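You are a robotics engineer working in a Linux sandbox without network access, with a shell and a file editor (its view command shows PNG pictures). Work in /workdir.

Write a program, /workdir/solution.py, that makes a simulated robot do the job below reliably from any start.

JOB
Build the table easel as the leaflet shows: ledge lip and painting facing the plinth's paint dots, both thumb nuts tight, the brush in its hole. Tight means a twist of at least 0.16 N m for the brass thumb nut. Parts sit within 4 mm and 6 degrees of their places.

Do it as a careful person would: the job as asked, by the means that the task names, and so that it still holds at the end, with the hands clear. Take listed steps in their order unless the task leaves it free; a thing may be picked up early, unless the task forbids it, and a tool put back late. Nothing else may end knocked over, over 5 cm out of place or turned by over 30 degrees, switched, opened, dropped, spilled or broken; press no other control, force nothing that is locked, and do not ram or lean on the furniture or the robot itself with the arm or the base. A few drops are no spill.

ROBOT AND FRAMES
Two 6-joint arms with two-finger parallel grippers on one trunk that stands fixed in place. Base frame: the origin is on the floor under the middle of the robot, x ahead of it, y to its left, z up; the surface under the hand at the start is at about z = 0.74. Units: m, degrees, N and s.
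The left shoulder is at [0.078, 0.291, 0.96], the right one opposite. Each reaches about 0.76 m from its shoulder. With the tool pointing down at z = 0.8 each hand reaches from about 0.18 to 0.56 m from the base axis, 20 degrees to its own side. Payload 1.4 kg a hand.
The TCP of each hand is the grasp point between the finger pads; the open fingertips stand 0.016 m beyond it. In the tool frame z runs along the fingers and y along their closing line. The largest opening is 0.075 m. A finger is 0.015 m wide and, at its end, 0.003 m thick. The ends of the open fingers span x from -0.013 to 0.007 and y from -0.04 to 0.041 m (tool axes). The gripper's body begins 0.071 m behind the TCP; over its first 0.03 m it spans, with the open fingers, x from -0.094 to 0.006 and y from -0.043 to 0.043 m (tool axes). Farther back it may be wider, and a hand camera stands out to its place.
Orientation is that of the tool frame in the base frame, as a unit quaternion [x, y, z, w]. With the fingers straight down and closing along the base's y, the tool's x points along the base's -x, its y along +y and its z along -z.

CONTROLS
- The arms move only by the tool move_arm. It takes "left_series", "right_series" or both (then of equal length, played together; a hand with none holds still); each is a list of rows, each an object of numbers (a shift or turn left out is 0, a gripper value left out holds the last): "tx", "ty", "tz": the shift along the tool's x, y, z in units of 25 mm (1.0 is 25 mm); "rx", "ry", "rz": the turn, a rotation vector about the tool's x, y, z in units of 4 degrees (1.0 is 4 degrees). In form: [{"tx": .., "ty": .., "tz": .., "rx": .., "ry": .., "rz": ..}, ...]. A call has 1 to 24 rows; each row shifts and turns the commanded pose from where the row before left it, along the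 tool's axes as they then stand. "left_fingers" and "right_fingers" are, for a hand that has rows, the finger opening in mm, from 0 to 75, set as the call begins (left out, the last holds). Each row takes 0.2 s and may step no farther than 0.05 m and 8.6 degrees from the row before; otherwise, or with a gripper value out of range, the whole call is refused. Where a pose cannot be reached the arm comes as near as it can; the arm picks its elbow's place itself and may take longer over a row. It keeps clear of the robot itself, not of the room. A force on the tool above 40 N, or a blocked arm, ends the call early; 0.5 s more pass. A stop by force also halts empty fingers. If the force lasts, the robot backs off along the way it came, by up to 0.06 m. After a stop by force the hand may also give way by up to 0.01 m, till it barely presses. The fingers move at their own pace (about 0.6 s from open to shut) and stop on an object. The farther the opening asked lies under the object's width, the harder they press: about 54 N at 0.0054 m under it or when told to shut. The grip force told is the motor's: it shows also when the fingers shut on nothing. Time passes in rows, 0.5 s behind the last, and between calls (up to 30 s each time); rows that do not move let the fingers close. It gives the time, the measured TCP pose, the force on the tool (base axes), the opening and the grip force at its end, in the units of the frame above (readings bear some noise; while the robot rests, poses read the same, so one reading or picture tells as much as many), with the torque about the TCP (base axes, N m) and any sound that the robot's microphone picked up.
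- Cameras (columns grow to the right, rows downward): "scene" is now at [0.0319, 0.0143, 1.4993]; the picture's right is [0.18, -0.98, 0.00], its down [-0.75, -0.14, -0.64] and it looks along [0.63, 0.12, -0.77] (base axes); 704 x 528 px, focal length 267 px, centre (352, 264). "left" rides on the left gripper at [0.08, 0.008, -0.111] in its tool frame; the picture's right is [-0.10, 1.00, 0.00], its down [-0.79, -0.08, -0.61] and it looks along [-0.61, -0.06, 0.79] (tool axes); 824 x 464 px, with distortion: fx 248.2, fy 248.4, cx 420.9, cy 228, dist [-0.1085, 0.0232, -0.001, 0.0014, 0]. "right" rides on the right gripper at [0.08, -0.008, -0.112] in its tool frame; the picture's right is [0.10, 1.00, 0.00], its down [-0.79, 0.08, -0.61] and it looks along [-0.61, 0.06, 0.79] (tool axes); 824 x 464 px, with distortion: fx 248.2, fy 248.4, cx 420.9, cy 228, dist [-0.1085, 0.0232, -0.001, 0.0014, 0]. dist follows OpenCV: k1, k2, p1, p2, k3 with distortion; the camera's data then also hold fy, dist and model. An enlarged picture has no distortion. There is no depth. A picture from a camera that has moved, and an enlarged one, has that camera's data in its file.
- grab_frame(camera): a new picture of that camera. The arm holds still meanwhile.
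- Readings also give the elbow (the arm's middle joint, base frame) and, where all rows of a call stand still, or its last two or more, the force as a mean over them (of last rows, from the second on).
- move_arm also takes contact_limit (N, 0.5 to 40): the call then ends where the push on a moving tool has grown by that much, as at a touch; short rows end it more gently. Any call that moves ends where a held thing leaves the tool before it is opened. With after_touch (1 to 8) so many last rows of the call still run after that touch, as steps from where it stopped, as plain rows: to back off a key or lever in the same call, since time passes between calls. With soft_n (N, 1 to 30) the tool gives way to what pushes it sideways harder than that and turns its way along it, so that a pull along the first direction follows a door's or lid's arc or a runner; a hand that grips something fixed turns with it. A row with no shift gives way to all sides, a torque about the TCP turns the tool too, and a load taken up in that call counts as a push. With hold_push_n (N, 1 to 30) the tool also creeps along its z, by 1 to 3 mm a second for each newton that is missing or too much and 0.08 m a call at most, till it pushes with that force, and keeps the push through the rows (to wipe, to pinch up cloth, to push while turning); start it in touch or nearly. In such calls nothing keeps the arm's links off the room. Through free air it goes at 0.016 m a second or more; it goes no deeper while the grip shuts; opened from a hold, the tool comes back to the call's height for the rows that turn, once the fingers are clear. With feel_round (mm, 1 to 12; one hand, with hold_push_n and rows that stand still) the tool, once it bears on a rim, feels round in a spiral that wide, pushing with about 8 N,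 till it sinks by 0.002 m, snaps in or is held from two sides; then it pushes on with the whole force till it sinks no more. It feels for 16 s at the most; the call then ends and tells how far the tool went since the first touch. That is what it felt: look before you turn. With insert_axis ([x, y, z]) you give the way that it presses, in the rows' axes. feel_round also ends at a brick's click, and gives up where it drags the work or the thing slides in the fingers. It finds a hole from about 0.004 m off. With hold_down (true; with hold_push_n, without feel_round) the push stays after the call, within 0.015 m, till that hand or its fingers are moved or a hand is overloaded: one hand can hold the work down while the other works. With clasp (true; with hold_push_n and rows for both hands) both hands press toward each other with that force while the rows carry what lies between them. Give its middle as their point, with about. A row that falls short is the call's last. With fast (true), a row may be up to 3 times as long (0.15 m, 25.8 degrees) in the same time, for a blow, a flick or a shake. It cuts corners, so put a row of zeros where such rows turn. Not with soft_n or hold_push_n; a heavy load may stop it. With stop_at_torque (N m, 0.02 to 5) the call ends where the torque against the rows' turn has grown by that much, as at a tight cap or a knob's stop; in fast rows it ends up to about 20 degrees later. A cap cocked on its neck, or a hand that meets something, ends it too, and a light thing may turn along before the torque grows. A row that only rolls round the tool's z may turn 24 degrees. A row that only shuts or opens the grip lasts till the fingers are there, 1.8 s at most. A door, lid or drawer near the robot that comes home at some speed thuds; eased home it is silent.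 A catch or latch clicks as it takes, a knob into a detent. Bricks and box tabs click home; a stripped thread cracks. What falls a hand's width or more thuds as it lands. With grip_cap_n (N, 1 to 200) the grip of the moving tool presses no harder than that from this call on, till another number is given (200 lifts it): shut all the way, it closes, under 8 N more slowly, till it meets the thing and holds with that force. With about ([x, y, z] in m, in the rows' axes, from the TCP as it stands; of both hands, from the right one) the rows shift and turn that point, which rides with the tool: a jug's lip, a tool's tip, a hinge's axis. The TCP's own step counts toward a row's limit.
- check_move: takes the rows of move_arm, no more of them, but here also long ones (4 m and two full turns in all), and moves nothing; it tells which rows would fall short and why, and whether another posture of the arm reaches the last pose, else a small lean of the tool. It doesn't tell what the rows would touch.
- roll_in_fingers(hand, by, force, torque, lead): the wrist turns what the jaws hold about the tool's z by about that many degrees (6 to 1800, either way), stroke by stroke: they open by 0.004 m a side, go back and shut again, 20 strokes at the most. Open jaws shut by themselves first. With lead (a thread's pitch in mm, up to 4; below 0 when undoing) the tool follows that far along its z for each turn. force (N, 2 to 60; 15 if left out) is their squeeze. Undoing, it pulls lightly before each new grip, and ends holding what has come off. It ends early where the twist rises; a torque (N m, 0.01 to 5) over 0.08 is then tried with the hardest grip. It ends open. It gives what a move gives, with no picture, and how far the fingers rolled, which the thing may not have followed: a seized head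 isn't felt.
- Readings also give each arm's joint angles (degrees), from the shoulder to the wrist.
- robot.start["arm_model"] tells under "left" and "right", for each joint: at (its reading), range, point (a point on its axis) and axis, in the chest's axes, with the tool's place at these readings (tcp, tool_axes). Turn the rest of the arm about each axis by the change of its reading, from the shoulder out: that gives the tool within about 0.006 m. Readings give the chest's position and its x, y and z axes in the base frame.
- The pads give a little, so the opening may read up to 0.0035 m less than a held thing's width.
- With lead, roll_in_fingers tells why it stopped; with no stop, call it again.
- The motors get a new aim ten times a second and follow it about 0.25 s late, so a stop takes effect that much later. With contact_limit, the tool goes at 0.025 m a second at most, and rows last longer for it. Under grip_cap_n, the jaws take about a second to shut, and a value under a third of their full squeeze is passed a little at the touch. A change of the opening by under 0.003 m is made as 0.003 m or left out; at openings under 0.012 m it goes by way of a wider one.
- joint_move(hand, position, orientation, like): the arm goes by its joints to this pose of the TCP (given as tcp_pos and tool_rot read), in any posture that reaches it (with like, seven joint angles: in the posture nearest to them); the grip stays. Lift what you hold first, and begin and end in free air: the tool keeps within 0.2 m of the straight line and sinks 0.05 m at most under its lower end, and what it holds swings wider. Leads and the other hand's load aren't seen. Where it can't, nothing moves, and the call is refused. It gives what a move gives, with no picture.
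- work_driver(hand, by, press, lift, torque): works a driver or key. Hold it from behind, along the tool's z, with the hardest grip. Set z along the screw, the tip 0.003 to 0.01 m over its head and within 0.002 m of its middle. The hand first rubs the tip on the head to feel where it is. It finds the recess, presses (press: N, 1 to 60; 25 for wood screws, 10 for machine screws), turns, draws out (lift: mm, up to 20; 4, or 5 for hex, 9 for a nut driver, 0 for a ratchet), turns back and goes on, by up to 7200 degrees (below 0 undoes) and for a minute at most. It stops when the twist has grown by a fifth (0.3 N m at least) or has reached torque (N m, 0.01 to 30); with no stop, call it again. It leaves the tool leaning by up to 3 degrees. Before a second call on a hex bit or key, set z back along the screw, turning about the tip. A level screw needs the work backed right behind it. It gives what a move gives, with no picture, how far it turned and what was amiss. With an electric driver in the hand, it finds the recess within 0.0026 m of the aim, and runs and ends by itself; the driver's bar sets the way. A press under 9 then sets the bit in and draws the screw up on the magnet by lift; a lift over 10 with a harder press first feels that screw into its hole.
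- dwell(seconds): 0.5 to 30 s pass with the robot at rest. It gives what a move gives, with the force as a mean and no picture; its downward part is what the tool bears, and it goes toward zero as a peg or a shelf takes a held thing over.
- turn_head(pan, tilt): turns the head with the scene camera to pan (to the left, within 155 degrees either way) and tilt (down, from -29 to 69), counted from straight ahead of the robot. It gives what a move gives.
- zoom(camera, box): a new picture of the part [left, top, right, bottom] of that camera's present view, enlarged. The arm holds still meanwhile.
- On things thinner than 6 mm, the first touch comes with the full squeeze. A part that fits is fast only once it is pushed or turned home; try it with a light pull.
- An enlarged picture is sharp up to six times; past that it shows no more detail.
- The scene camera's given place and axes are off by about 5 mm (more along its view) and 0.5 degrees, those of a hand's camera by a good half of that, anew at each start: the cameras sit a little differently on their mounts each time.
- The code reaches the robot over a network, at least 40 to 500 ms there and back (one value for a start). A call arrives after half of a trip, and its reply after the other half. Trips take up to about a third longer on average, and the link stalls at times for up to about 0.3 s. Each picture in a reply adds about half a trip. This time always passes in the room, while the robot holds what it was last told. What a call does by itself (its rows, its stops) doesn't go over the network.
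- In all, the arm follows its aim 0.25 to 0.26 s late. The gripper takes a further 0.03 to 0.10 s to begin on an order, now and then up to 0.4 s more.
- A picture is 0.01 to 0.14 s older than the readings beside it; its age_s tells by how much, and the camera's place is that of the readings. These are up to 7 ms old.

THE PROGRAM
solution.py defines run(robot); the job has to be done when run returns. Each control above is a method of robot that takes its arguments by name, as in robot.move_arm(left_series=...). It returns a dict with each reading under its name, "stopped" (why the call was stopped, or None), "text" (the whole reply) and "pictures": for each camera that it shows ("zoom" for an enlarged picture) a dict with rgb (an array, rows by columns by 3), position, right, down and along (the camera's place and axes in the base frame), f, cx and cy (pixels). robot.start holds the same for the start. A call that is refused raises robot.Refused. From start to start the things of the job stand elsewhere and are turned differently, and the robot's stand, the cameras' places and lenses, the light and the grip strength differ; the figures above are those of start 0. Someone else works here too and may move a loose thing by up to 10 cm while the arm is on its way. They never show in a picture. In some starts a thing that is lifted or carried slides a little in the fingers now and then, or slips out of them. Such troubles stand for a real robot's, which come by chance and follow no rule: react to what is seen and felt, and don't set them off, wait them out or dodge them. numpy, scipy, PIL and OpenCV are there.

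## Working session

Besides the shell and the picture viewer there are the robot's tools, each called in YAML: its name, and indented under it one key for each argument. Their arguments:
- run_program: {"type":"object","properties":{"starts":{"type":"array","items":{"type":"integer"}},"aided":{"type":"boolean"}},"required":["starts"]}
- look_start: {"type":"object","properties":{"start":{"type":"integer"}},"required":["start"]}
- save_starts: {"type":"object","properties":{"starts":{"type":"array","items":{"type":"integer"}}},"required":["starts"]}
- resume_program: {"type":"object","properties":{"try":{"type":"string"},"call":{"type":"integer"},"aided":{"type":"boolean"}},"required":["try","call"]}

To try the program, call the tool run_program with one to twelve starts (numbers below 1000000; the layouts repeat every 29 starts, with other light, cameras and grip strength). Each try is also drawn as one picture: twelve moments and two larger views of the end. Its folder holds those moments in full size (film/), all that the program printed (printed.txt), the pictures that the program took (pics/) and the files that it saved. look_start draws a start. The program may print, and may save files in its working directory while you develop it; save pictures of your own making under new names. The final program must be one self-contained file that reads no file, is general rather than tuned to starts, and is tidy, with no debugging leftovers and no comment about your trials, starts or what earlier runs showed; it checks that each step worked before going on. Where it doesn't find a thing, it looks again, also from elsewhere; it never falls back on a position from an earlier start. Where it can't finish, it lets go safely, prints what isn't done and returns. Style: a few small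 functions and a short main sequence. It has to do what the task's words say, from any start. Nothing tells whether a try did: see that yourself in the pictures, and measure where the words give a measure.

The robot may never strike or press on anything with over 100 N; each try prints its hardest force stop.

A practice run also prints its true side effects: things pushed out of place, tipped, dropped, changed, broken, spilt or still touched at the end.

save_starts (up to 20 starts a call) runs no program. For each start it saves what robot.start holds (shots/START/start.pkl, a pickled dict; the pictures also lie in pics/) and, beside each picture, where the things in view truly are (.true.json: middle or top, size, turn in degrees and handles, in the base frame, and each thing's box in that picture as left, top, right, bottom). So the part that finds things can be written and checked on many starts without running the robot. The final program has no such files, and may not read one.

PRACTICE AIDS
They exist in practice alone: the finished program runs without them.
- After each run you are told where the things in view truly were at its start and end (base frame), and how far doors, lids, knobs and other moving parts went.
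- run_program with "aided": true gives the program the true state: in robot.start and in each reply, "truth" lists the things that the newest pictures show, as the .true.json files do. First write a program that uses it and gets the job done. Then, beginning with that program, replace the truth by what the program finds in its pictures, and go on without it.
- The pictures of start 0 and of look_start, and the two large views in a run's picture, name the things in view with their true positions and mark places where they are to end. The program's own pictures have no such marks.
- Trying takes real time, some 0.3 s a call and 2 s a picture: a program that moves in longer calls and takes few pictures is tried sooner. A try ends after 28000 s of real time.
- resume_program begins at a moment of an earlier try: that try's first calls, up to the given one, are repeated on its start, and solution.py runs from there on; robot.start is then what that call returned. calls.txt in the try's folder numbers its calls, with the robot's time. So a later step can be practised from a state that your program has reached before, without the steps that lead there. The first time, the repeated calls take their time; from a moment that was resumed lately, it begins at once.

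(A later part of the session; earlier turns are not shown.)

```bash
cd /workdir; sed -n 463,560p runs/033_start7/log.txt | cut -c1-170
```

```text
[444 696s] PICKED rail left w 22.7 [-0.1 -1.5 6.9]
[445 696s]   obs plinth scene v179 OK 0.83 [-0.4 0.0 -0.1 -0.0 0.1 -0.0] -> [353.3 97.0 766.0]
[448 704s]   obs rail left v180 OK 0.68 [-0.0 0.7 0.2 -0.7 -0.0 0.1] -> [379.4 97.3 969.3]
[449 708s]   watch right True [73.7 -32.5 1073.3]
[452 708s]   obs upright left v181 FAIL 0.00 [0.0 0.0 0.0 -0.0 -0.0 0.0] -> [377.2 11.7 849.0]
[452 708s]   obs upright right v182 OK 0.79 [-2.1 1.8 -1.7 0.3 -0.5 -0.3] -> [375.6 12.2 848.7]
[452 708s]   obs upright scene v183 FAIL 0.00 [0.0 0.0 0.0 0.0 -0.0 -0.0] -> [375.6 12.2 848.7]
[452 708s]   obs upright left v181 FAIL 0.00 [0.0 0.0 -0.0 0.0 -0.0 0.0] -> [379.4 181.7 849.0]
[452 708s]   obs upright right v182 OK 0.84 [-0.1 -0.1 -1.1 -0.1 0.3 -0.4] -> [379.2 181.6 848.9]
[452 708s]   obs upright scene v183 OK 0.89 [-1.4 -0.5 -0.2 0.2 -0.9 0.1] -> [377.8 181.0 848.7]
[452 708s]   obs rail left v181 OK 0.65 [-0.1 0.1 -0.0 0.0 0.0 -0.0] -> [379.2 97.2 969.1]
[452 708s]   obs rail right v182 OK 0.91 [0.4 1.7 1.8 1.0 -0.4 -0.2] -> [379.2 98.2 969.8]
[452 708s]   obs rail scene v183 OK 0.93 [-0.9 -0.5 -0.7 -0.1 -0.0 0.1] -> [378.8 97.8 969.1]
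[452 708s]   inspect rail 3 [3.5 1.7 38.1] [-0.5 -0.1 -0.0]
[458 720s]   settle 5 [-0.1 -0.4 0.8] [0.0 -0.0 0.1] droop [-0.6 0.4 -0.9 -0.2 -0.3 -0.1]
[461 720s]   obs upright left v184 FAIL 0.00 [-0.0 -0.0 -0.0 -0.0 0.0 0.0] -> [375.5 12.1 848.6]
[461 720s]   obs upright right v185 OK 0.88 [-0.5 -0.0 -1.1 0.1 -0.2 -0.1] -> [374.9 12.0 848.5]
[461 720s]   obs upright scene v186 FAIL 0.00 [0.0 0.0 0.0 -0.0 0.0 -0.0] -> [374.9 12.0 848.5]
[461 720s]   obs upright left v184 FAIL 0.00 [-0.0 -0.0 -0.0 -0.0 0.0 0.0] -> [378.0 181.0 848.2]
[461 720s]   obs upright right v185 OK 0.87 [-0.1 -0.3 -0.7 0.1 0.2 -0.1] -> [378.1 180.8 848.1]
[461 720s]   obs upright scene v186 OK 0.92 [0.1 0.4 -0.0 -0.1 -0.2 0.2] -> [378.0 181.1 848.0]
[461 720s]   obs rail left v184 OK 0.77 [0.0 -0.8 -0.2 -0.3 0.0 -0.0] -> [375.4 94.5 963.1]
[461 720s]   obs rail right v185 OK 0.93 [0.3 0.8 0.9 0.2 -0.0 -0.1] -> [375.4 94.7 963.2]
[461 720s]   obs rail scene v186 OK 0.92 [-0.4 -0.2 -0.3 -0.1 0.0 0.1] -> [375.2 94.5 963.0]
[461 720s]   inspect rail 3 [0.3 -1.6 32.0] [-0.1 0.0 0.3]
[462 722s]   settle 1 [0.3 -0.3 0.4] [-0.1 -0.1 0.0] droop [-0.7 0.6 -1.1 -0.2 -0.2 -0.1]
[465 722s]   obs upright left v187 FAIL 0.00 [-0.0 -0.0 0.0 -0.0 -0.0 -0.0] -> [375.0 11.9 848.6]
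[465 722s]   obs upright right v188 OK 0.83 [-0.0 0.1 -1.1 0.0 0.0 -0.1] -> [374.7 11.9 848.5]
[465 722s]   obs upright scene v189 FAIL 0.00 [-0.0 -0.0 -0.0 -0.0 0.0 -0.0] -> [374.7 11.9 848.5]
[465 722s]   obs upright left v187 FAIL 0.00 [0.0 0.0 -0.0 0.0 -0.0 -0.0] -> [378.1 181.1 847.8]
[465 722s]   obs upright right v188 OK 0.82 [-0.1 -0.2 -0.6 -0.0 0.2 -0.1] -> [378.2 181.0 847.7]
[465 722s]   obs upright scene v189 OK 0.91 [0.1 0.3 -0.0 -0.1 -0.1 0.1] -> [378.1 181.1 847.7]
[465 722s]   obs rail left v187 OK 0.79 [-0.0 -0.3 -0.2 -0.3 0.0 -0.0] -> [375.1 94.6 962.1]
[465 722s]   obs rail right v188 OK 0.93 [0.2 0.5 0.9 0.2 -0.1 -0.2] -> [375.1 94.7 962.2]
[465 722s]   obs rail scene v189 OK 0.92 [-0.4 -0.5 -0.3 0.0 -0.1 0.1] -> [375.0 94.5 962.0]
[465 722s]   inspect rail 3 [0.3 -1.7 31.0] [0.0 0.1 0.2]
[467 727s]   settle 2 [0.3 0.4 -2.5] [-0.1 0.0 0.0] droop [-0.4 0.4 -0.3 -0.2 -0.3 -0.1]
[470 727s]   obs upright left v190 FAIL 0.00 [-0.0 0.0 -0.0 0.0 0.0 -0.0] -> [374.7 11.9 848.5]
[470 727s]   obs upright right v191 OK 0.84 [-0.1 0.0 -0.9 -0.0 0.0 -0.1] -> [374.5 11.9 848.5]
[470 727s]   obs upright scene v192 FAIL 0.00 [0.0 0.0 0.0 -0.0 -0.0 -0.0] -> [374.5 11.9 848.5]
[470 727s]   obs upright left v190 FAIL 0.00 [0.0 0.0 -0.0 0.0 -0.0 0.0] -> [378.2 181.2 847.5]
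[470 727s]   obs upright right v191 OK 0.93 [-0.1 -0.3 -0.6 -0.0 0.2 -0.1] -> [378.3 181.0 847.5]
[470 727s]   obs upright scene v192 OK 0.92 [0.1 0.2 0.0 -0.1 -0.2 0.1] -> [378.2 181.2 847.5]
[470 727s]   obs rail left v190 OK 0.82 [0.1 -0.2 -0.2 -0.4 0.0 -0.0] -> [374.7 95.2 959.7]
[470 727s]   obs rail right v191 OK 0.94 [0.3 0.2 0.5 0.3 -0.1 -0.2] -> [374.7 95.3 959.7]
[470 727s]   obs rail scene v192 OK 0.96 [-0.5 -0.7 -0.3 0.0 0.1 0.0] -> [374.4 94.9 959.4]
[470 727s]   inspect rail 3 [-0.2 -1.2 28.4] [-0.0 0.0 0.0]
[471 730s]   press [18] {} -> [1.4 -0.8 24.8] [0.1 0.7 0.0] [3.6, -1.1, 5.7]
[472 733s]   press [18.0 1.0 3.0] {} -> [1.6 0.3 24.9] [0.2 0.9 0.2] [2.6, -1.9, 4.0]
[475 733s]   obs upright left v193 FAIL 0.00 [0.0 -0.0 0.0 -0.0 0.0 0.0] -> [374.5 11.9 848.5]
[475 733s]   obs upright right v194 OK 0.81 [0.3 0.1 -0.8 -0.1 0.3 0.1] -> [374.5 11.9 848.5]
[475 733s]   obs upright scene v195 FAIL 0.00 [0.0 0.0 -0.0 0.0 -0.0 0.0] -> [374.5 11.9 848.5]
[475 733s]   obs upright left v193 FAIL 0.00 [0.0 0.0 0.0 -0.0 0.0 0.0] -> [378.3 181.2 847.3]
[475 733s]   obs upright right v194 OK 0.89 [-0.0 -0.3 -0.4 -0.0 0.3 0.1] -> [378.4 181.1 847.3]
[475 733s]   obs upright scene v195 OK 0.90 [0.4 0.3 -0.0 -0.2 0.0 0.0] -> [378.6 181.3 847.3]
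[475 733s]   obs rail left v193 OK 0.83 [0.0 0.0 -0.2 -0.3 0.0 -0.0] -> [376.5 95.7 955.9]
[475 733s]   obs rail right v194 OK 0.97 [0.1 -0.2 1.1 0.3 -0.1 -0.1] -> [376.6 95.7 956.1]
[475 733s]   obs rail scene v195 OK 0.93 [-0.5 -1.0 -0.3 0.0 0.2 -0.1] -> [376.2 95.2 955.8]
[475 733s]   inspect rail 3 [1.3 -1.3 24.8] [0.1 0.9 0.3]
[477 737s]   settle 1 [-0.4 0.5 1.8] [-0.0 0.1 0.2] droop [-0.2 0.1 -1.4 -0.2 -0.2 0.0]
[480 737s]   obs upright left v196 FAIL 0.00 [0.0 -0.0 -0.0 -0.0 0.0 -0.0] -> [374.6 11.9 848.5]
[480 737s]   obs upright right v197 OK 0.85 [0.2 -0.2 -0.7 0.1 0.2 -0.0] -> [374.5 11.8 848.4]
[480 737s]   obs upright scene v198 FAIL 0.00 [0.0 0.0 0.0 -0.0 0.0 -0.0] -> [374.5 11.8 848.4]
[480 737s]   obs upright left v196 FAIL 0.00 [0.0 -0.0 0.0 0.0 0.0 0.0] -> [378.6 181.4 847.1]
[480 737s]   obs upright right v197 OK 0.86 [-0.1 -0.3 -0.6 -0.0 0.1 -0.0] -> [378.6 181.3 847.1]
[480 737s]   obs upright scene v198 OK 0.88 [-0.0 0.1 -0.0 0.0 -0.3 0.1] -> [378.4 181.3 847.1]
[480 737s]   obs rail left v196 OK 0.77 [0.1 0.1 -0.1 -0.4 0.0 -0.0] -> [374.5 95.8 963.6]
[480 737s]   obs rail right v197 OK 0.92 [0.4 0.5 1.1 0.2 -0.0 -0.2] -> [374.6 95.9 963.8]
[480 737s]   obs rail scene v198 OK 0.92 [-0.1 -0.4 -0.1 -0.0 0.0 -0.0] -> [374.5 95.7 963.8]
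[480 737s]   inspect rail 3 [-0.2 -0.5 32.8] [-0.1 0.2 -0.3]
[481 740s]   press [18] {} -> [3.8 -3.2 24.0] [1.0 1.1 -0.0] [2.9, -1.2, 4.4]
[482 743s]   press [18.0 1.0 3.0] {} -> [2.9 -2.2 23.8] [1.2 0.8 0.2] [2.2, -2.4, 3.9]
[485 743s]   obs upright left v199 FAIL 0.00 [-0.0 -0.0 -0.0 -0.0 -0.0 0.0] -> [374.5 11.8 848.5]
[485 743s]   obs upright right v200 OK 0.83 [1.1 -1.5 -0.3 0.8 0.7 0.1] -> [374.9 10.6 848.5]
[485 743s]   obs upright scene v201 FAIL 0.00 [0.0 0.0 0.0 -0.0 -0.0 -0.0] -> [374.9 10.6 848.5]
[485 743s]   obs upright left v199 FAIL 0.00 [0.0 -0.0 -0.0 -0.0 0.0 -0.0] -> [378.5 181.3 847.0]
[485 743s]   obs upright right v200 OK 0.84 [0.3 -1.6 -0.7 0.6 0.8 0.3] -> [379.0 180.3 847.0]
[485 743s]   obs upright scene v201 OK 0.90 [-0.3 -0.4 -0.1 0.3 -0.3 0.4] -> [378.6 179.8 847.0]
[485 743s]   obs rail left v199 OK 0.79 [0.1 -0.0 -0.1 -0.4 0.0 0.0] -> [377.6 93.2 954.6]
[485 743s]   obs rail right v200 OK 0.92 [0.2 -0.1 1.0 0.1 -0.1 -0.1] -> [377.6 93.2 954.8]
[485 743s]   obs rail scene v201 OK 0.90 [-0.5 -0.8 -0.3 -0.0 0.2 -0.0] -> [377.3 92.7 954.6]
[485 743s]   inspect rail 3 [1.9 -0.9 23.6] [1.2 0.7 0.0]
[487 747s]   settle 1 [0.6 0.4 0.7] [0.0 -0.3 0.0] droop [-0.5 -0.2 -1.8 -0.1 -0.2 0.0]
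[490 747s]   obs upright left v202 FAIL 0.00 [-0.0 -0.0 0.0 0.0 0.0 0.0] -> [374.9 10.7 848.5]
[490 747s]   obs upright right v203 OK 0.82 [0.3 0.4 -0.7 -0.3 0.1 0.0] -> [374.8 11.0 848.4]
[490 747s]   obs upright scene v204 FAIL 0.00 [0.0 0.0 -0.0 0.0 -0.0 0.0] -> [374.8 11.0 848.4]
[490 747s]   obs upright left v202 FAIL 0.00 [0.0 0.0 -0.0 -0.0 0.0 0.0] -> [378.7 179.9 846.9]
[490 747s]   obs upright right v203 OK 0.83 [-0.2 0.3 0.0 -0.2 -0.1 0.1] -> [378.5 180.1 846.9]
[490 747s]   obs upright scene v204 OK 0.85 [0.2 0.6 -0.0 -0.2 -0.0 0.1] -> [378.6 180.5 846.9]
[490 747s]   obs rail left v202 OK 0.79 [0.1 0.1 -0.0 -0.4 0.0 -0.0] -> [375.8 93.1 962.9]
[490 747s]   obs rail right v203 OK 0.93 [0.4 1.3 1.0 0.2 -0.0 -0.1] -> [375.8 93.4 963.0]
[490 747s]   obs rail scene v204 OK 0.92 [0.1 0.3 -0.1 -0.1 -0.0 0.1] -> [375.9 93.6 962.9]
[490 747s]   inspect rail 3 [0.6 -0.9 31.9] [0.3 -0.1 0.1]
[491 750s]   settle 1 [0.6 -0.3 1.2] [-0.0 -0.2 0.0] droop [-0.9 0.0 -2.6 0.0 -0.2 0.0]
[494 750s]   obs upright left v205 FAIL 0.00 [-0.0 -0.0 0.0 -0.0 0.0 0.0] -> [374.8 11.0 848.5]
[494 750s]   obs upright right v206 OK 0.82 [0.4 -0.0 -0.8 -0.1 0.4 0.1] -> [374.8 11.0 848.4]
[494 750s]   obs upright scene v207 FAIL 0.00 [-0.0 -0.0 -0.0 -0.0 0.0 0.0] -> [374.8 11.0 848.4]
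[494 750s]   obs upright left v205 FAIL 0.00 [-0.0 -0.0 -0.0 0.0 -0.0 -0.0] -> [378.6 180.5 846.8]
```

```bash
cd /workdir; sed -n 728,770p runs/033_start7/log.txt | cut -c1-170; echo ...; sed -n 860,905p runs/033_start7/log.txt | cut -c1-170;  sed -n 989,1050p runs/033_start7/log.txt | cut -c1-170
```

```text
[605 911s] PICKED rail left w 24.5 [0.6 -2.4 15.7]
[606 911s]   obs plinth scene v242 OK 0.86 [-0.6 -0.3 -0.1 -0.1 0.1 0.0] -> [353.4 97.1 766.0]
[609 919s]   obs rail left v243 OK 0.64 [0.6 -0.2 -1.4 -0.6 -0.1 -0.1] -> [375.8 96.6 969.8]
[610 923s]   watch right True [87.4 -20.9 1106.8]
[613 923s]   obs upright left v244 FAIL 0.00 [0.0 -0.0 0.0 -0.0 -0.0 -0.0] -> [377.3 11.8 849.0]
[613 923s]   obs upright right v245 OK 0.81 [-1.7 1.7 -1.6 0.1 -0.1 -0.3] -> [376.0 12.5 848.8]
[613 923s]   obs upright scene v246 OK 0.89 [-0.0 0.1 0.1 0.2 -0.1 0.2] -> [376.0 12.6 848.9]
[613 923s]   obs upright left v244 FAIL 0.00 [-0.0 -0.0 0.0 -0.0 -0.0 -0.0] -> [379.5 181.8 849.0]
[613 923s]   obs upright right v245 OK 0.81 [0.0 0.0 -0.8 0.2 -0.1 -0.3] -> [379.2 181.6 848.9]
[613 923s]   obs upright scene v246 OK 0.86 [-0.8 -0.2 -0.0 -0.0 -0.7 0.3] -> [378.2 181.3 848.8]
[613 923s]   obs rail left v244 OK 0.69 [0.6 -0.2 -0.5 -0.3 -0.0 -0.1] -> [375.5 96.5 969.1]
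[613 923s]   obs rail right v245 FAIL 0.41 [-0.2 2.9 0.2 1.7 0.0 -0.4] -> [375.5 96.5 969.1]
[613 923s]   obs rail scene v246 OK 0.55 [1.9 2.0 2.3 1.0 -0.3 -0.5] -> [376.4 98.0 971.5]
[613 923s]   inspect rail 2 [0.4 1.6 40.5] [-1.0 -0.4 -0.1]
[617 931s]   settle 3 [0.1 -0.0 -0.9] [-0.1 -0.1 0.0] droop [-2.2 -4.7 -1.2 -0.1 -0.1 -0.1]
[620 931s]   obs upright left v247 FAIL 0.00 [-0.0 0.0 -0.0 -0.0 0.0 -0.0] -> [376.0 12.5 848.9]
[620 931s]   obs upright right v248 OK 0.82 [0.1 0.0 -0.6 -0.1 0.1 -0.2] -> [376.0 12.6 848.9]
[620 931s]   obs upright scene v249 OK 0.84 [0.1 -0.0 -0.0 0.2 0.0 0.0] -> [376.1 12.5 848.9]
[620 931s]   obs upright left v247 FAIL 0.00 [0.0 0.0 0.0 -0.0 0.0 -0.0] -> [378.1 181.3 848.8]
[620 931s]   obs upright right v248 OK 0.89 [0.8 -0.2 0.2 0.1 0.2 -0.2] -> [378.4 181.1 848.8]
[620 931s]   obs upright scene v249 OK 0.89 [-0.0 0.3 -0.0 -0.2 -0.3 0.2] -> [378.2 181.2 848.7]
[620 931s]   obs rail left v247 OK 0.74 [0.5 -0.5 -1.3 -0.8 -0.2 -0.2] -> [375.8 95.6 960.2]
[620 931s]   obs rail right v248 FAIL 0.44 [0.3 0.9 -3.1 1.0 1.5 -0.4] -> [375.8 95.6 960.2]
[620 931s]   obs rail scene v249 OK 0.58 [0.5 0.2 0.5 0.4 -0.0 -0.5] -> [375.9 95.7 960.7]
[620 931s]   inspect rail 2 [-0.2 -0.8 29.7] [-0.1 0.0 -0.1]
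[621 934s]   press [18] {} -> [2.3 -1.0 24.0] [0.4 0.9 -0.0] [1.8, -0.2, 1.3]
[622 937s]   press [18.0 1.0 3.0] {} -> [1.5 0.8 19.1] [0.1 0.4 -0.1] [2.7, -2.2, 0.9]
[625 937s]   obs upright left v250 FAIL 0.00 [-0.0 -0.0 0.0 -0.0 0.0 0.0] -> [376.1 12.5 848.9]
[625 937s]   obs upright right v251 OK 0.86 [-1.1 -0.6 -2.8 0.1 -0.2 -0.1] -> [375.6 12.5 848.6]
[625 937s]   obs upright scene v252 OK 0.59 [-0.3 -0.5 -0.1 0.6 -0.3 0.2] -> [375.3 11.9 848.7]
[625 937s]   obs upright left v250 FAIL 0.00 [-0.0 -0.0 0.0 -0.0 0.0 0.0] -> [378.1 181.3 848.9]
[625 937s]   obs upright right v251 OK 0.88 [-0.5 0.2 -1.4 -0.5 -0.2 -0.1] -> [377.8 181.7 848.8]
[625 937s]   obs upright scene v252 OK 0.93 [-1.4 -0.6 -0.2 0.4 -1.1 0.1] -> [376.2 181.0 848.9]
[625 937s]   obs rail left v250 OK 0.70 [0.9 -0.3 -0.6 -0.8 -0.1 -0.2] -> [377.8 96.3 949.9]
[625 937s]   obs rail right v251 FAIL 0.39 [-0.3 0.8 -2.7 0.9 -1.6 -0.2] -> [377.8 96.3 949.9]
[625 937s]   obs rail scene v252 OK 0.57 [-0.1 -0.5 0.1 0.4 0.2 -0.4] -> [377.6 96.0 950.0]
[625 937s]   inspect rail 2 [4.4 0.4 19.0] [-0.0 0.4 -0.8]
[626 940s]   press [4.0 0.0 0.0] {} -> [7.1 -0.4 16.5] [0.6 2.3 -0.2] [3.0, -1.8, 5.6]
[627 943s]   press [8.5 2.0 2.0] {} -> [5.9 -0.9 16.7] [0.4 1.6 -0.0] [1.2, -1.8, 3.6]
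[628 946s]   press [8.7 4.0 2.0] {} -> [6.0 -0.9 16.8] [0.3 1.7 -0.2] [2.7, -2.2, 5.7]
[629 950s]   press [8.8 6.0 2.0] {} -> [6.2 0.2 15.9] [0.1 1.7 -0.2] [2.7, -1.2, 7.5]
[629 950s] TROUBLE the rail binds ['run', 'attempt', 'fit', 'insert', 'lower']
[633 960s]   obs rail left v253 OK 0.67 [1.1 -0.4 -2.1 -1.0 -1.2 -0.3] -> [537.6 107.8 784.8]
...
[692 1028s]   obs upright left v280 FAIL 0.00 [-0.0 -0.0 -0.0 -0.0 0.0 0.0] -> [375.7 9.1 848.0]
[692 1028s]   obs upright right v281 OK 0.76 [0.0 -0.1 -0.5 -0.0 0.1 -0.0] -> [375.6 9.0 847.9]
[692 1028s]   obs upright scene v282 FAIL 0.00 [0.0 -0.0 -0.0 -0.0 0.0 -0.0] -> [375.6 9.0 847.9]
[692 1028s]   obs upright left v280 FAIL 0.00 [0.0 0.0 -0.0 0.0 -0.0 -0.0] -> [378.7 178.9 846.5]
[692 1028s]   obs upright right v281 OK 0.88 [-0.2 0.2 0.0 -0.3 -0.1 0.0] -> [378.5 179.1 846.5]
[692 1028s]   obs upright scene v282 OK 0.93 [-0.0 0.4 -0.0 -0.1 -0.0 -0.1] -> [378.5 179.4 846.5]
[692 1028s]   obs rail left v280 OK 0.79 [0.1 0.1 -0.2 -0.6 0.0 -0.0] -> [376.7 90.2 963.1]
[692 1028s]   obs rail right v281 OK 0.86 [0.2 1.0 0.4 0.0 -0.0 0.1] -> [376.8 90.5 963.3]
[692 1028s]   obs rail scene v282 OK 1.00 [-0.3 0.3 -0.4 -0.1 0.1 0.0] -> [376.6 90.6 963.1]
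[692 1028s]   inspect rail 3 [0.4 -1.7 32.1] [0.5 -0.1 0.0]
[693 1031s]   settle 1 [-0.5 0.0 -1.6] [0.1 -0.0 -0.1] droop [-1.6 -3.8 -1.6 -0.0 -0.4 -0.2]
[696 1031s]   obs upright left v283 FAIL 0.00 [-0.0 -0.0 0.0 -0.0 0.0 -0.0] -> [375.6 9.1 847.9]
[696 1031s]   obs upright right v284 OK 0.74 [-0.2 -0.3 -0.5 -0.0 0.4 -0.1] -> [375.6 8.9 847.9]
[696 1031s]   obs upright scene v285 FAIL 0.00 [-0.0 -0.0 0.0 -0.0 0.0 0.0] -> [375.6 8.9 847.9]
[696 1031s]   obs upright left v283 FAIL 0.00 [-0.0 -0.0 -0.0 -0.0 0.0 -0.0] -> [378.5 179.4 846.5]
[696 1031s]   obs upright right v284 OK 0.86 [0.1 -0.3 -0.1 -0.0 0.1 0.0] -> [378.6 179.3 846.5]
[696 1031s]   obs upright scene v285 OK 0.93 [-0.1 0.2 -0.0 -0.0 -0.1 -0.0] -> [378.5 179.4 846.5]
[696 1031s]   obs rail left v283 OK 0.81 [0.1 -0.0 -0.2 -0.3 0.0 -0.0] -> [375.8 91.2 960.9]
[696 1031s]   obs rail right v284 OK 0.94 [0.4 0.6 0.0 0.0 0.0 -0.0] -> [375.8 91.3 961.0]
[696 1031s]   obs rail scene v285 OK 1.00 [-0.2 0.2 -0.2 -0.1 0.1 0.0] -> [375.7 91.3 960.8]
[696 1031s]   inspect rail 3 [-0.5 -0.9 29.8] [0.1 -0.1 0.0]
[697 1034s]   press [33] {} -> [-1.4 0.4 38.5] [0.1 0.2 0.0] [-2.9, 1.7, -3.0]
[698 1036s]   press [18] {} -> [0.6 -0.9 18.8] [0.1 0.2 0.0] [1.2, -0.9, 1.6]
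[701 1036s]   obs upright left v286 FAIL 0.00 [0.0 0.0 0.0 -0.0 0.0 0.0] -> [375.5 9.0 847.9]
[701 1036s]   obs upright right v287 OK 0.69 [0.1 -0.3 -0.5 0.3 0.3 -0.1] -> [375.6 8.7 847.9]
[701 1036s]   obs upright scene v288 FAIL 0.00 [-0.0 0.0 0.0 -0.0 0.0 0.0] -> [375.6 8.7 847.9]
[701 1036s]   obs upright left v286 FAIL 0.00 [-0.0 -0.0 -0.0 -0.0 0.0 -0.0] -> [378.6 179.4 846.4]
[701 1036s]   obs upright right v287 OK 0.84 [0.4 -0.6 -0.2 0.1 0.2 0.0] -> [378.8 179.1 846.4]
[701 1036s]   obs upright scene v288 OK 0.93 [-0.0 0.1 -0.0 0.0 -0.1 0.0] -> [378.8 179.1 846.4]
[701 1036s]   obs rail left v286 OK 0.75 [0.1 -0.1 -0.2 -0.6 0.0 -0.0] -> [378.2 90.6 949.7]
[701 1036s]   obs rail right v287 OK 0.94 [0.3 0.4 0.6 0.2 0.0 -0.0] -> [378.2 90.7 949.9]
[701 1036s]   obs rail scene v288 OK 1.00 [-0.2 0.1 -0.3 -0.0 0.2 0.1] -> [378.1 90.7 949.7]
[701 1036s]   inspect rail 3 [1.7 -1.0 18.7] [0.0 0.2 0.1]
[702 1039s]   press [3.7 0.0 0.0] {} -> [0.6 0.6 1.9] [-0.1 -0.0 0.2] [1.5, -0.3, 0.2]
[708 1043s]   obs rail left v289 OK 0.72 [2.3 0.5 -0.4 0.1 -0.0 0.7] -> [377.1 91.9 930.7]
[708 1043s]   obs rail right v290 OK 0.95 [0.8 0.3 1.2 -0.3 0.0 -0.2] -> [377.3 91.9 931.4]
[708 1043s]   obs rail scene v291 OK 1.00 [0.2 0.0 0.0 0.0 0.5 0.0] -> [377.4 91.9 931.5]
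[708 1043s]   inspect rail 3 [-1.4 -5.1 0.5] [0.1 -0.2 -0.5]
[708 1043s] SEATED rail [23.7 -5.1 165.5] [1.3 5.1 0.5 0.1 -0.2 -0.5]
[708 1043s] STEP 12 fasten [1] cpu 101
[708 1043s]   choose nut [508.8 -65.0 747.5] 85.0 1.5 left tilt 21 skew 0
[708 1043s]   choose nut [508.8 -65.0 747.5] -85.0 0.9 right tilt 14 skew 0
[708 1043s]   choose nut [775.6 -25.5 751.6] 85.0 inf left tilt 70 skew 0
[708 1043s]   choose nut [775.6 -25.5 751.6] -85.0 inf left tilt 70 skew 0
[708 1043s]   choose nut [508.8 -65.0 747.5] -85.0 0.9 right tilt 14 skew 0
[712 1056s]   obs nut right v292 OK 0.84 [-3.4 -4.5 2.0 -3.7 3.6 -0.5] -> [506.2 -67.6 749.1]
[858 1359s] STEP 13 fasten [2] cpu 109
[858 1359s]   choose nut [775.3 -26.4 751.6] 85.0 inf left tilt 70 skew 0
[858 1359s]   choose nut [775.3 -26.4 751.6] None inf left tilt 70 skew 0
[858 1359s] TROUBLE the nut was out of reach ['fasten', 'fit', 'pick', 'make_room', 'fetch']
[860 1364s]   search nut scene v316 0.00 None
[864 1364s]   search nut scene v317 0.66 [614.0 340.1 767.6 48.1 37.1 69.2]
[864 1364s]   choose nut [614.0 340.1 767.6] 85.0 inf left tilt 70 skew 0
[864 1364s]   choose nut [614.0 340.1 767.6] None inf left tilt 70 skew 0
[864 1364s] TROUBLE the nut was out of reach ['fasten', 'fit', 'pick', 'make_room', 'fetch']
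[865 1364s]   search nut scene v321 0.56 None
[869 1364s]   search nut scene v322 0.61 None
[870 1373s]   watch left True [424.9 484.4 1065.2]
[871 1373s]   search nut left v326 0.60 None
[872 1376s]   watch left True [446.0 544.7 1117.8]
[873 1376s]   search nut left v327 0.00 None
[874 1379s]   watch left True [491.3 341.9 1033.3]
[875 1379s]   search nut left v328 0.00 None
[876 1382s]   watch left True [361.7 512.0 1085.3]
[877 1382s]   search nut left v329 0.00 None
[878 1386s]   watch left True [196.8 587.7 1076.8]
[879 1386s]   search nut left v330 0.00 None
[881 1392s]   watch left True [311.2 -28.0 1139.6]
[882 1392s]   search nut left v331 0.00 None
[885 1403s]   watch right True [416.5 -187.6 1037.3]
[886 1403s]   search nut right v332 0.63 None
[887 1406s]   watch right True [263.9 -231.3 1117.3]
[888 1406s]   search nut right v333 0.00 None
[889 1410s]   watch right True [454.6 -260.3 1115.9]
[890 1410s]   search nut right v334 0.74 [676.7 -286.0 747.4 -0.6 4.6 -11.4]
[890 1410s]   choose nut [676.7 -286.0 747.4] 85.0 inf left tilt 70 skew 0
[890 1410s]   choose nut [676.7 -286.0 747.4] None inf left tilt 70 skew 0
[890 1410s]   choose nut [676.7 -286.0 747.4] None 2.8 right tilt 42 skew 0
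[890 1410s]   choose brush [630.7 -264.2 815.4] None 4.2 right tilt 60 skew 0
[890 1410s]   choose brush [630.7 -264.2 815.4] None 4.2 right tilt 60 skew 0
[893 1417s]   obs brush right v335 OK 0.72 [-3.1 2.6 2.6 -0.1 0.0 0.0] -> [627.7 -262.2 817.2]
[895 1419s]   obs brush right v336 OK 0.83 [-0.5 2.7 1.1 -0.3 0.2 0.1] -> [627.5 -261.4 817.4]
[898 1425s]   settle 2 [-1.3 -1.2 0.5] [0.1 -0.4 0.2] droop [1.6 4.9 4.0 -0.4 -0.2 0.3]
[901 1428s]   obs brush right v337 OK 0.67 [-1.6 -2.0 0.1 -1.4 0.2 0.0] -> [623.1 -262.6 847.1]
[901 1428s] PICKED brush right w 9.5 [2.3 9.8 15.2]
[904 1435s]   obs brush right v338 OK 0.76 [0.0 0.3 2.9 -2.6 -0.4 -0.3] -> [528.0 34.0 784.6]
[908 1442s] SETDOWN brush [533.9 35.5 746.0 90.4 -5.1 18.1]
[908 1442s]   choose nut [676.7 -286.7 747.4] 85.0 inf left tilt 70 skew 0
[908 1442s]   choose nut [676.7 -286.7 747.4] None inf left tilt 70 skew 0
[908 1442s] TROUBLE the nut was out of reach ['pick', 'pick', 'make_room', 'fetch']
[910 1448s]   search nut scene v339 0.73 [676.2 -282.2 747.5 -8.9 5.4 -170.4]
[910 1448s]   choose nut [676.2 -282.2 747.5] 85.0 inf left tilt 70 skew 0
[910 1448s]   choose nut [676.2 -282.2 747.5] None inf left tilt 70 skew 0
[910 1448s] TROUBLE the nut was out of reach ['fasten', 'fit', 'pick', 'make_room', 'fetch']
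[911 1448s]   search nut scene v340 0.78 [672.0 -281.2 752.3 9.8 8.3 94.7]
[911 1448s]   choose nut [672.0 -281.2 752.3] 85.0 1.7 right tilt 56 skew 0
[914 1455s]   obs nut right v341 OK 0.77 [-1.6 1.3 0.1 -1.5 -0.6 -1.2] -> [671.8 -281.0 752.1]
[916 1457s]   obs nut right v342 FAIL 0.00 [0.0 0.0 -0.0 -0.0 -0.0 -0.0] -> [671.8 -281.0 752.1]
[917 1457s]   search nut right v343 0.00 None
[919 1462s]   search nut scene v344 0.73 [676.2 -282.3 747.5 -1.7 8.1 -72.0]
[919 1462s] TROUBLE the nut was not where it had been ['attempt', 'fasten', 'fit', 'pick']
[919 1462s]   choose nut [676.2 -282.3 747.5] 85.0 2.6 right tilt 42 skew 0
[922 1467s]   obs nut right v345 OK 0.75 [-6.8 -0.9 5.5 -1.2 1.1 0.0] -> [671.4 -282.1 751.5]
[924 1469s]   obs nut right v346 OK 0.76 [1.2 -0.3 -0.7 -2.1 2.2 0.3] -> [671.5 -282.2 751.5]
[925 1471s]   settle 0 [-1.5 -0.4 1.0] [-0.1 0.0 -0.1] droop [1.6 4.9 4.0 -0.4 -0.2 0.3]
[928 1474s]   obs nut right v347 OK 0.83 [1.5 0.1 -0.7 -1.3 1.0 0.3] -> [666.4 -283.9 776.8]
[928 1474s] PICKED nut right w 26.2 [-2.6 -10.4 13.1]
[929 1474s]   obs plinth scene v348 OK 0.85 [-0.4 0.4 -0.1 -0.1 0.1 -0.0] -> [353.4 97.1 766.0]
```

```bash
cd /workdir; ls runs | tr '\n' ' '; echo; grep -l "" runs/*/log.txt | while read f; do n=$(grep -c PICKED $f); s=$(grep -i "TROUBLE.*\(slip\|left\|no longer\|lost\)" $f | grep -v "left arm is out\|for the left\|of the left" | cut -c1-170); [ $n -gt 2 ] && echo "$f picks=$n $s"; done
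```

```text
001_start0 003_start0 004_start0 005_start1 005_start4 005_start6 006_start0 007_start11 007_start13 007_start14 007_start15 007_start18 007_start19 007_start2 007_start3 007_start5 007_start6 007_start7 007_start8 008_start0 008_start15 008_start6 009_start0 009_start15 009_start6 010_start0 011_start0 012_start0 013_start15 014_start15 015_start15 016_start15 017_start15 018_start15 019_start15 020_start15 021_start15 022_start15 023_start15 024_start15 025_start15 026_start15 027_start15 028_start15 029_start0 029_start1 029_start10 029_start11 029_start12 029_start13 029_start3 029_start4 029_start5 029_start6 029_start8 029_start9 030_start4 031_start4 032_start11 032_start4 033_start14 033_start15 033_start16 033_start17 033_start18 033_start19 033_start2 033_start29 033_start30 033_start33 033_start35 033_start7 
runs/029_start0/log.txt picks=13 [855 1355s] TROUBLE the left arm left hand out of reach, approached as far as the arm can ['aim', '_s', 'settle', 'trace', 'send', 'call']
runs/029_start1/log.txt picks=8 [193 344s] TROUBLE the left arm left hand out of reach, approached as far as the arm can ['watch', 'go', 'follow', 'trace', 'send', 'call']
[365 639s] TROUBLE the left arm stopped in row 10 (left hand): the held thing left the tool; the commanded pose is now the measured one ['carry', 'go', 'follow', 'trace',
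runs/029_start10/log.txt picks=11 
runs/029_start11/log.txt picks=14 
runs/029_start12/log.txt picks=11 
runs/029_start13/log.txt picks=10 
runs/029_start3/log.txt picks=13 [391 594s] TROUBLE the left arm stopped in row 7 (left hand): the held thing left the tool; the commanded pose is now the measured one ['pick', 'line', 'follow', 'trace',
runs/029_start5/log.txt picks=11 [321 573s] TROUBLE the left arm stopped in row 7 (left hand): the held thing left the tool; the commanded pose is now the measured one ['pick', 'line', 'follow', 'trace',
runs/029_start6/log.txt picks=10 [303 604s] TROUBLE the left arm stopped in row 8 (left hand): the held thing left the tool; the commanded pose is now the measured one ['pick', 'line', 'follow', 'trace',
runs/029_start9/log.txt picks=6 [292 536s] TROUBLE the left arm stopped in row 14 (left hand): the held thing left the tool; the commanded pose is now the measured one ['carry', 'go', 'follow', 'trace',
runs/032_start11/log.txt picks=11 
runs/032_start4/log.txt picks=21 [1106 1831s] TROUBLE the left arm left hand out of reach, approached as far as the arm can ['withdraw', 'follow', '_t', 'trace', 'send', 'call']
[1127 1864s] TROUBLE the left arm left hand out of reach, approached as far as the arm can ['withdraw', 'follow', '_t', 'trace', 'send', 'call']
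runs/033_start14/log.txt picks=14 
runs/033_start15/log.txt picks=11 
runs/033_start16/log.txt picks=12 
runs/033_start17/log.txt picks=11 
runs/033_start18/log.txt picks=7 
runs/033_start19/log.txt picks=4 
runs/033_start2/log.txt picks=11 
runs/033_start30/log.txt picks=13 [755 1262s] TROUBLE the right arm stopped in row 7 (right hand): the held thing left the tool; the commanded pose is now the measured one ['go', 'follow', '_t', 'trace', 
runs/033_start33/log.txt picks=12 
runs/033_start35/log.txt picks=11 
runs/033_start7/log.txt picks=16 
```

```bash
cd /workdir; for r in 029_start1 029_start9 029_start3 029_start5 029_start6 033_start30; do echo == $r; grep -B7 -A3 "TROUBLE.*held thing left" runs/$r/log.txt | cut -c1-200; done
```

```text
== 029_start1
[350 608s]   obs canvas left v141 OK 0.86 [0.2 1.1 -0.5 0.3 -0.0 0.5] -> [577.4 298.4 797.8]
[352 611s]   obs canvas left v142 OK 0.87 [-0.6 -1.6 -0.2 0.3 0.2 -0.1] -> [577.1 298.2 797.9]
[357 621s]   settle 4 [2.6 -0.0 0.7] [-0.6 -0.3 0.4] droop [-0.5 0.3 -0.8 0.8 0.7 -0.5]
[361 627s]   obs canvas left v143 OK 0.87 [0.1 -0.9 -8.3 -0.9 -0.1 0.2] -> [572.3 299.4 820.7]
[361 627s] PICKED canvas left w 11.0 [-0.1 -16.8 39.2]
[362 627s]   obs plinth scene v144 OK 0.87 [-0.1 -0.1 -0.2 -0.0 -0.0 -0.0] -> [362.8 -6.4 766.0]
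[365 639s]    REPLY move_arm stopped in row 10 (left hand): the held thing left the tool; the commanded pose is now the measured one {'heard': 'thud', 'stopped in row 10 (left hand)': 'the held thing 
[365 639s] TROUBLE the left arm stopped in row 10 (left hand): the held thing left the tool; the commanded pose is now the measured one ['carry', 'go', 'follow', 'trace', 'send', 'call']
[368 641s]   search canvas left v145 0.00 None
[370 646s]   search canvas scene v146 0.26 None
[374 646s]   search canvas scene v147 0.42 None
== 029_start9
[283 516s]   obs canvas left v126 OK 0.92 [1.1 1.2 0.6 0.6 -0.3 0.3] -> [475.2 443.5 797.8]
[285 518s]   obs canvas left v127 OK 0.94 [1.5 -1.9 1.0 0.4 -0.2 -0.3] -> [475.1 443.2 798.0]
[286 521s]   settle 0 [0.2 1.1 1.0] [-0.1 -0.1 -0.1] droop [0.3 0.1 -0.8 0.6 0.1 0.4]
[289 524s]   obs canvas left v128 OK 0.93 [1.1 -2.0 0.1 -0.0 -0.2 -0.0] -> [472.7 442.5 831.9]
[289 524s] PICKED canvas left w 11.0 [-0.3 4.2 37.3]
[290 524s]   obs plinth scene v129 OK 0.87 [-0.0 -0.5 0.0 -0.1 0.1 -0.0] -> [368.9 149.7 766.0]
[292 536s]    REPLY move_arm stopped in row 14 (left hand): the held thing left the tool; the commanded pose is now the measured one {'heard': 'thud', 'stopped in row 14 (left hand)': 'the held thing 
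[292 536s] TROUBLE the left arm stopped in row 14 (left hand): the held thing left the tool; the commanded pose is now the measured one ['carry', 'go', 'follow', 'trace', 'send', 'call']
[295 538s]   search canvas left v130 0.00 None
[297 543s]   search canvas scene v131 0.35 None
[301 543s]   search canvas scene v132 0.41 None
== 029_start3
[378 569s] SEATED ledge [24.4 -0.1 30.5] [-0.6 -0.1 -1.5 -0.2 0.7 -0.2]
[378 569s] STEP 9 fit ['canvas'] cpu 40
[378 569s]   choose canvas [588.6 291.3 798.0] 0.0 3.1 left tilt 40 skew 16
[382 578s]   obs canvas left v154 OK 0.78 [0.2 1.2 -0.5 0.1 0.4 0.1] -> [589.2 291.8 797.9]
[384 580s]   obs canvas left v155 OK 0.81 [-0.6 -1.2 0.3 0.2 0.2 -0.1] -> [588.8 291.8 798.1]
[389 590s]   settle 4 [0.4 -0.2 3.2] [-0.4 -0.1 0.4] droop [-0.2 0.7 -0.8 0.4 -0.1 -0.1]
[391 594s]    REPLY move_arm stopped in row 7 (left hand): the held thing left the tool; the commanded pose is now the measured one {'stopped in row 7 (left hand)': 'the held thing left the tool; the 
[391 594s] TROUBLE the left arm stopped in row 7 (left hand): the held thing left the tool; the commanded pose is now the measured one ['pick', 'line', 'follow', 'trace', 'send', 'call']
[393 598s]   obs canvas left v156 FAIL 0.46 [0.8 0.3 -5.1 0.4 -0.1 0.6] -> [485.5 -36.1 818.8]
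[393 598s]   obs canvas left v156 FAIL 0.40 [1.9 -1.9 2.5 15.7 0.2 -0.3] -> [485.5 -36.1 818.8]
[393 598s]   obs canvas left v156 FAIL 0.40 [1.8 -11.7 20.2 22.4 -1.3 -0.9] -> [485.5 -36.1 818.8]
== 029_start5
[308 546s] SEATED ledge [24.9 0.1 31.1] [-0.1 0.1 -0.9 -0.1 0.9 -0.1]
[308 546s] STEP 9 fit ['canvas'] cpu 39
[308 546s]   choose canvas [577.6 295.3 798.0] 0.0 3.7 left tilt 40 skew 16
[312 555s]   obs canvas left v127 OK 0.87 [-1.0 1.0 -0.3 0.3 -0.2 0.5] -> [576.9 295.6 797.8]
[314 558s]   obs canvas left v128 OK 0.83 [-0.4 -1.6 -0.5 0.3 0.1 -0.1] -> [576.6 295.4 797.9]
[319 569s]   settle 4 [1.0 0.3 1.6] [-0.2 -0.1 0.1] droop [0.1 -0.5 0.6 -0.2 -0.0 0.1]
[321 573s]    REPLY move_arm stopped in row 7 (left hand): the held thing left the tool; the commanded pose is now the measured one {'stopped in row 7 (left hand)': 'the held thing left the tool; the 
[321 573s] TROUBLE the left arm stopped in row 7 (left hand): the held thing left the tool; the commanded pose is now the measured one ['pick', 'line', 'follow', 'trace', 'send', 'call']
[323 578s]   obs canvas left v129 FAIL 0.46 [-0.8 2.9 -1.4 -1.4 -0.0 -0.0] -> [462.1 -39.4 824.0]
[323 578s]   obs canvas left v129 FAIL 0.47 [-0.7 3.4 4.5 4.9 0.9 -0.2] -> [462.1 -39.4 824.0]
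[323 578s]   obs canvas left v129 FAIL 0.47 [-0.7 0.6 -34.4 18.8 3.0 -0.2] -> [462.1 -39.4 824.0]
== 029_start6
[288 576s]   obs ledge left v108 OK 0.67 [-0.0 -0.5 -0.2 0.1 -0.2 -0.1] -> [369.1 632.6 781.5]
[292 585s] SETDOWN ledge [370.1 634.4 747.6 -0.0 -0.0 -133.2]
[292 585s]   choose ledge [370.1 634.4 747.6] 0.0 2.6 left tilt 5 skew 0
[295 588s]   obs ledge left v109 OK 0.73 [1.8 0.1 1.3 0.5 -0.7 0.1] -> [370.7 634.4 748.3]
[297 590s]   obs ledge left v110 OK 0.68 [-0.2 1.6 1.1 1.0 -0.4 0.1] -> [370.7 634.5 748.5]
[301 600s]   settle 3 [0.6 0.3 0.8] [0.5 0.1 -0.0] droop [-0.0 0.5 -0.8 0.7 -0.2 -0.2]
[303 604s]    REPLY move_arm stopped in row 8 (left hand): the held thing left the tool; the commanded pose is now the measured one {'stopped in row 8 (left hand)': 'the held thing left the tool; the 
[303 604s] TROUBLE the left arm stopped in row 8 (left hand): the held thing left the tool; the commanded pose is now the measured one ['pick', 'line', 'follow', 'trace', 'send', 'call']
[306 607s]   search ledge left v111 0.55 None
[308 613s]   search ledge scene v112 0.69 [360.5 612.6 763.1 2.5 -4.5 -136.0]
[308 613s]   choose ledge [360.5 612.6 763.1] 0.0 1.6 left tilt 5 skew 0
== 033_start30
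[744 1243s]   obs nut right v278 OK 0.84 [-0.6 -0.9 1.2 0.0 0.3 -0.2] -> [660.7 -328.5 750.5]
[746 1246s]   obs nut right v279 OK 0.79 [0.5 -0.1 -0.0 -0.1 -0.1 -0.1] -> [660.8 -328.5 750.5]
[750 1254s]   settle 3 [0.3 -0.2 1.0] [-0.2 -0.2 -0.1] droop [-2.0 -2.4 -1.6 0.1 0.1 -0.4]
[753 1257s]   obs nut right v280 OK 0.90 [1.6 0.4 -0.9 0.6 -0.5 -0.1] -> [656.2 -327.8 777.3]
[753 1257s] PICKED nut right w 26.9 [-4.7 0.9 11.7]
[754 1257s]   obs plinth scene v281 OK 0.95 [0.4 -0.0 -0.2 0.0 0.2 -0.0] -> [357.3 -0.8 766.0]
[755 1262s]    REPLY move_arm stopped in row 7 (right hand): the held thing left the tool; the commanded pose is now the {} [('right', [13.3, 57.4, 0.0, 47.8, 38.8, 112.3, 19.9], [0.5, 1.1, 0.1])]
[755 1262s] TROUBLE the right arm stopped in row 7 (right hand): the held thing left the tool; the commanded pose is now the measured one ['go', 'follow', '_t', 'trace', 'send', 'call']
[758 1264s]   search nut right v282 0.80 [649.2 -157.4 748.9 0.8 -0.3 17.2]
[758 1264s]   choose nut [649.2 -157.4 748.9] 85.0 0.7 right tilt 35 skew 0
[761 1270s]   obs nut right v283 OK 0.75 [-1.8 -1.2 0.6 -1.2 0.1 -0.1] -> [648.0 -157.9 749.2]
```

```bash
cd /workdir; for r in 029_start1 029_start9; do echo == $r; ls runs/$r | grep -v "^v[0-9]" | tr '\n' ' '; echo; grep "REPLY.*held thing left" runs/$r/log.txt | cut -c200-600; grep "choose canvas" runs/$r/log.txt | head -3;  done; grep -n "^36[0-6]\|^ *36[0-6]" runs/029_start1/calls.txt | cut -c1-260; grep -n "^28[6-9]\|^29[0-3]\|^ *28[6-9]\|^ *29[0-3]" runs/029_start9/calls.txt | cut -c1-260; cat runs/029_start9/printed.txt | head
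```

```text
== 029_start1
calls.txt film film.png fits.pkl log.txt pics printed.txt s1.state s10.state s11.state s2.state s3.state s4.state s5.state s6.state s7.state s8.state s9.state solution.py 
 left the tool; the commanded pose is now the measured one'}
[346 599s]   choose canvas [577.0 297.8 798.0] 0.0 3.7 left tilt 40 skew 16
== 029_start9
calls.txt film film.png fits.pkl log.txt pics printed.txt s1.state s10.state s11.state s2.state s3.state s4.state s5.state s6.state s7.state s8.state s9.state solution.py 
 left the tool; the commanded pose is now the measured one'}
[279 504s]   choose canvas [474.6 443.1 798.0] 0.0 0.1 left tilt 10 skew 0
360:360 626.8 s move_arm
361:361 627.0 s zoom
362:362 627.4 s zoom
363:363 632.4 s move_arm
364:364 636.5 s move_arm
365:365 639.1 s move_arm
366:366 640.3 s move_arm
286:286 520.9 s move_arm
287:287 522.1 s move_arm
288:288 524.5 s move_arm
289:289 524.8 s zoom
290:290 525.3 s zoom
291:291 532.2 s move_arm
292:292 535.9 s move_arm
293:293 537.1 s move_arm
Stopped: the canvas was not found. Not done: canvas, clamp bar, top rail, first nut, second nut, brush, moving the hands away
8 troubles
```

```bash
cd /workdir; ls runs/029_start9/film; cat dev/m.py; python3 dev/m.py 029_start9 3 0.6 128 130 131 2>&1 | tail -2; cp /tmp/m.png /tmp/m9.png; python3 dev/m.py 029_start1 3 0.6 143 145 146 2>&1 | tail -2; python3 -c "
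import cv2,numpy as np
a=cv2.imread('/tmp/m9.png');b=cv2.imread('/tmp/m.png');w=min(a.shape[1],b.shape[1]);cv2.imwrite('/tmp/m.png',np.vstack([a[:,:w],b[:,:w]]))"
```

```text
00_0s.png
01_46s.png
02_90s.png
03_120s.png
04_177s.png
05_244s.png
06_345s.png
07_479s.png
08_658s.png
09_774s.png
10_912s.png
11_1014s.png
# usage: m.py run cols scale items...   item: N (overlay), fN (film frame), pNAME
from util import *
run=glob.glob('/workdir/runs/'+sys.argv[1]+'*')[0] if '_' not in sys.argv[1] else '/workdir/runs/'+sys.argv[1];ims=[]
for a in sys.argv[4:]:
    f=sorted(glob.glob(run+'/film/*'))[int(a[1:])] if a[0]=='f' else glob.glob(run+'/pics/'+a[1:]+'*.png')[0] if a[0]=='p' else run+'/v%03d.jpg'%int(a) if a.isdigit() else run+'/'+a
    ims.append(Image.open(f).convert('RGB'))
mont(ims,int(sys.argv[2]),scale=float(sys.argv[3]))
    fp = builtins.open(filename, "rb")
FileNotFoundError: [Errno 2] No such file or directory: '/workdir/runs/029_start9/v130.jpg'
    fp = builtins.open(filename, "rb")
FileNotFoundError: [Errno 2] No such file or directory: '/workdir/runs/029_start1/v145.jpg'
```

```bash
cd /workdir/dev; ls ../runs/029_start9/pics | sed -n 126,136p | tr '\n' ' '; python3 m.py 029_start9 3 0.6 128 p129 p130 p131 f7 f8; cp /tmp/m.png /tmp/m9.png
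```

```text
156_zoom.png 157_zoom.json 157_zoom.png 162_zoom.json 162_zoom.png 163_zoom.json 163_zoom.png 164_zoom.json 164_zoom.png 172_zoom.json 172_zoom.png Traceback (most recent call last):
  File "/workdir/dev/m.py", line 5, in <module>
    f=sorted(glob.glob(run+'/film/*'))[int(a[1:])] if a[0]=='f' else glob.glob(run+'/pics/'+a[1:]+'*.png')[0] if a[0]=='p' else run+'/v%03d.jpg'%int(a) if a.isdigit() else run+'/'+a
                                                                     ~~~~~~~~~~~~~~~~~~~~~~~~~~~~~~~~~~~~~^^^
IndexError: list index out of range
```

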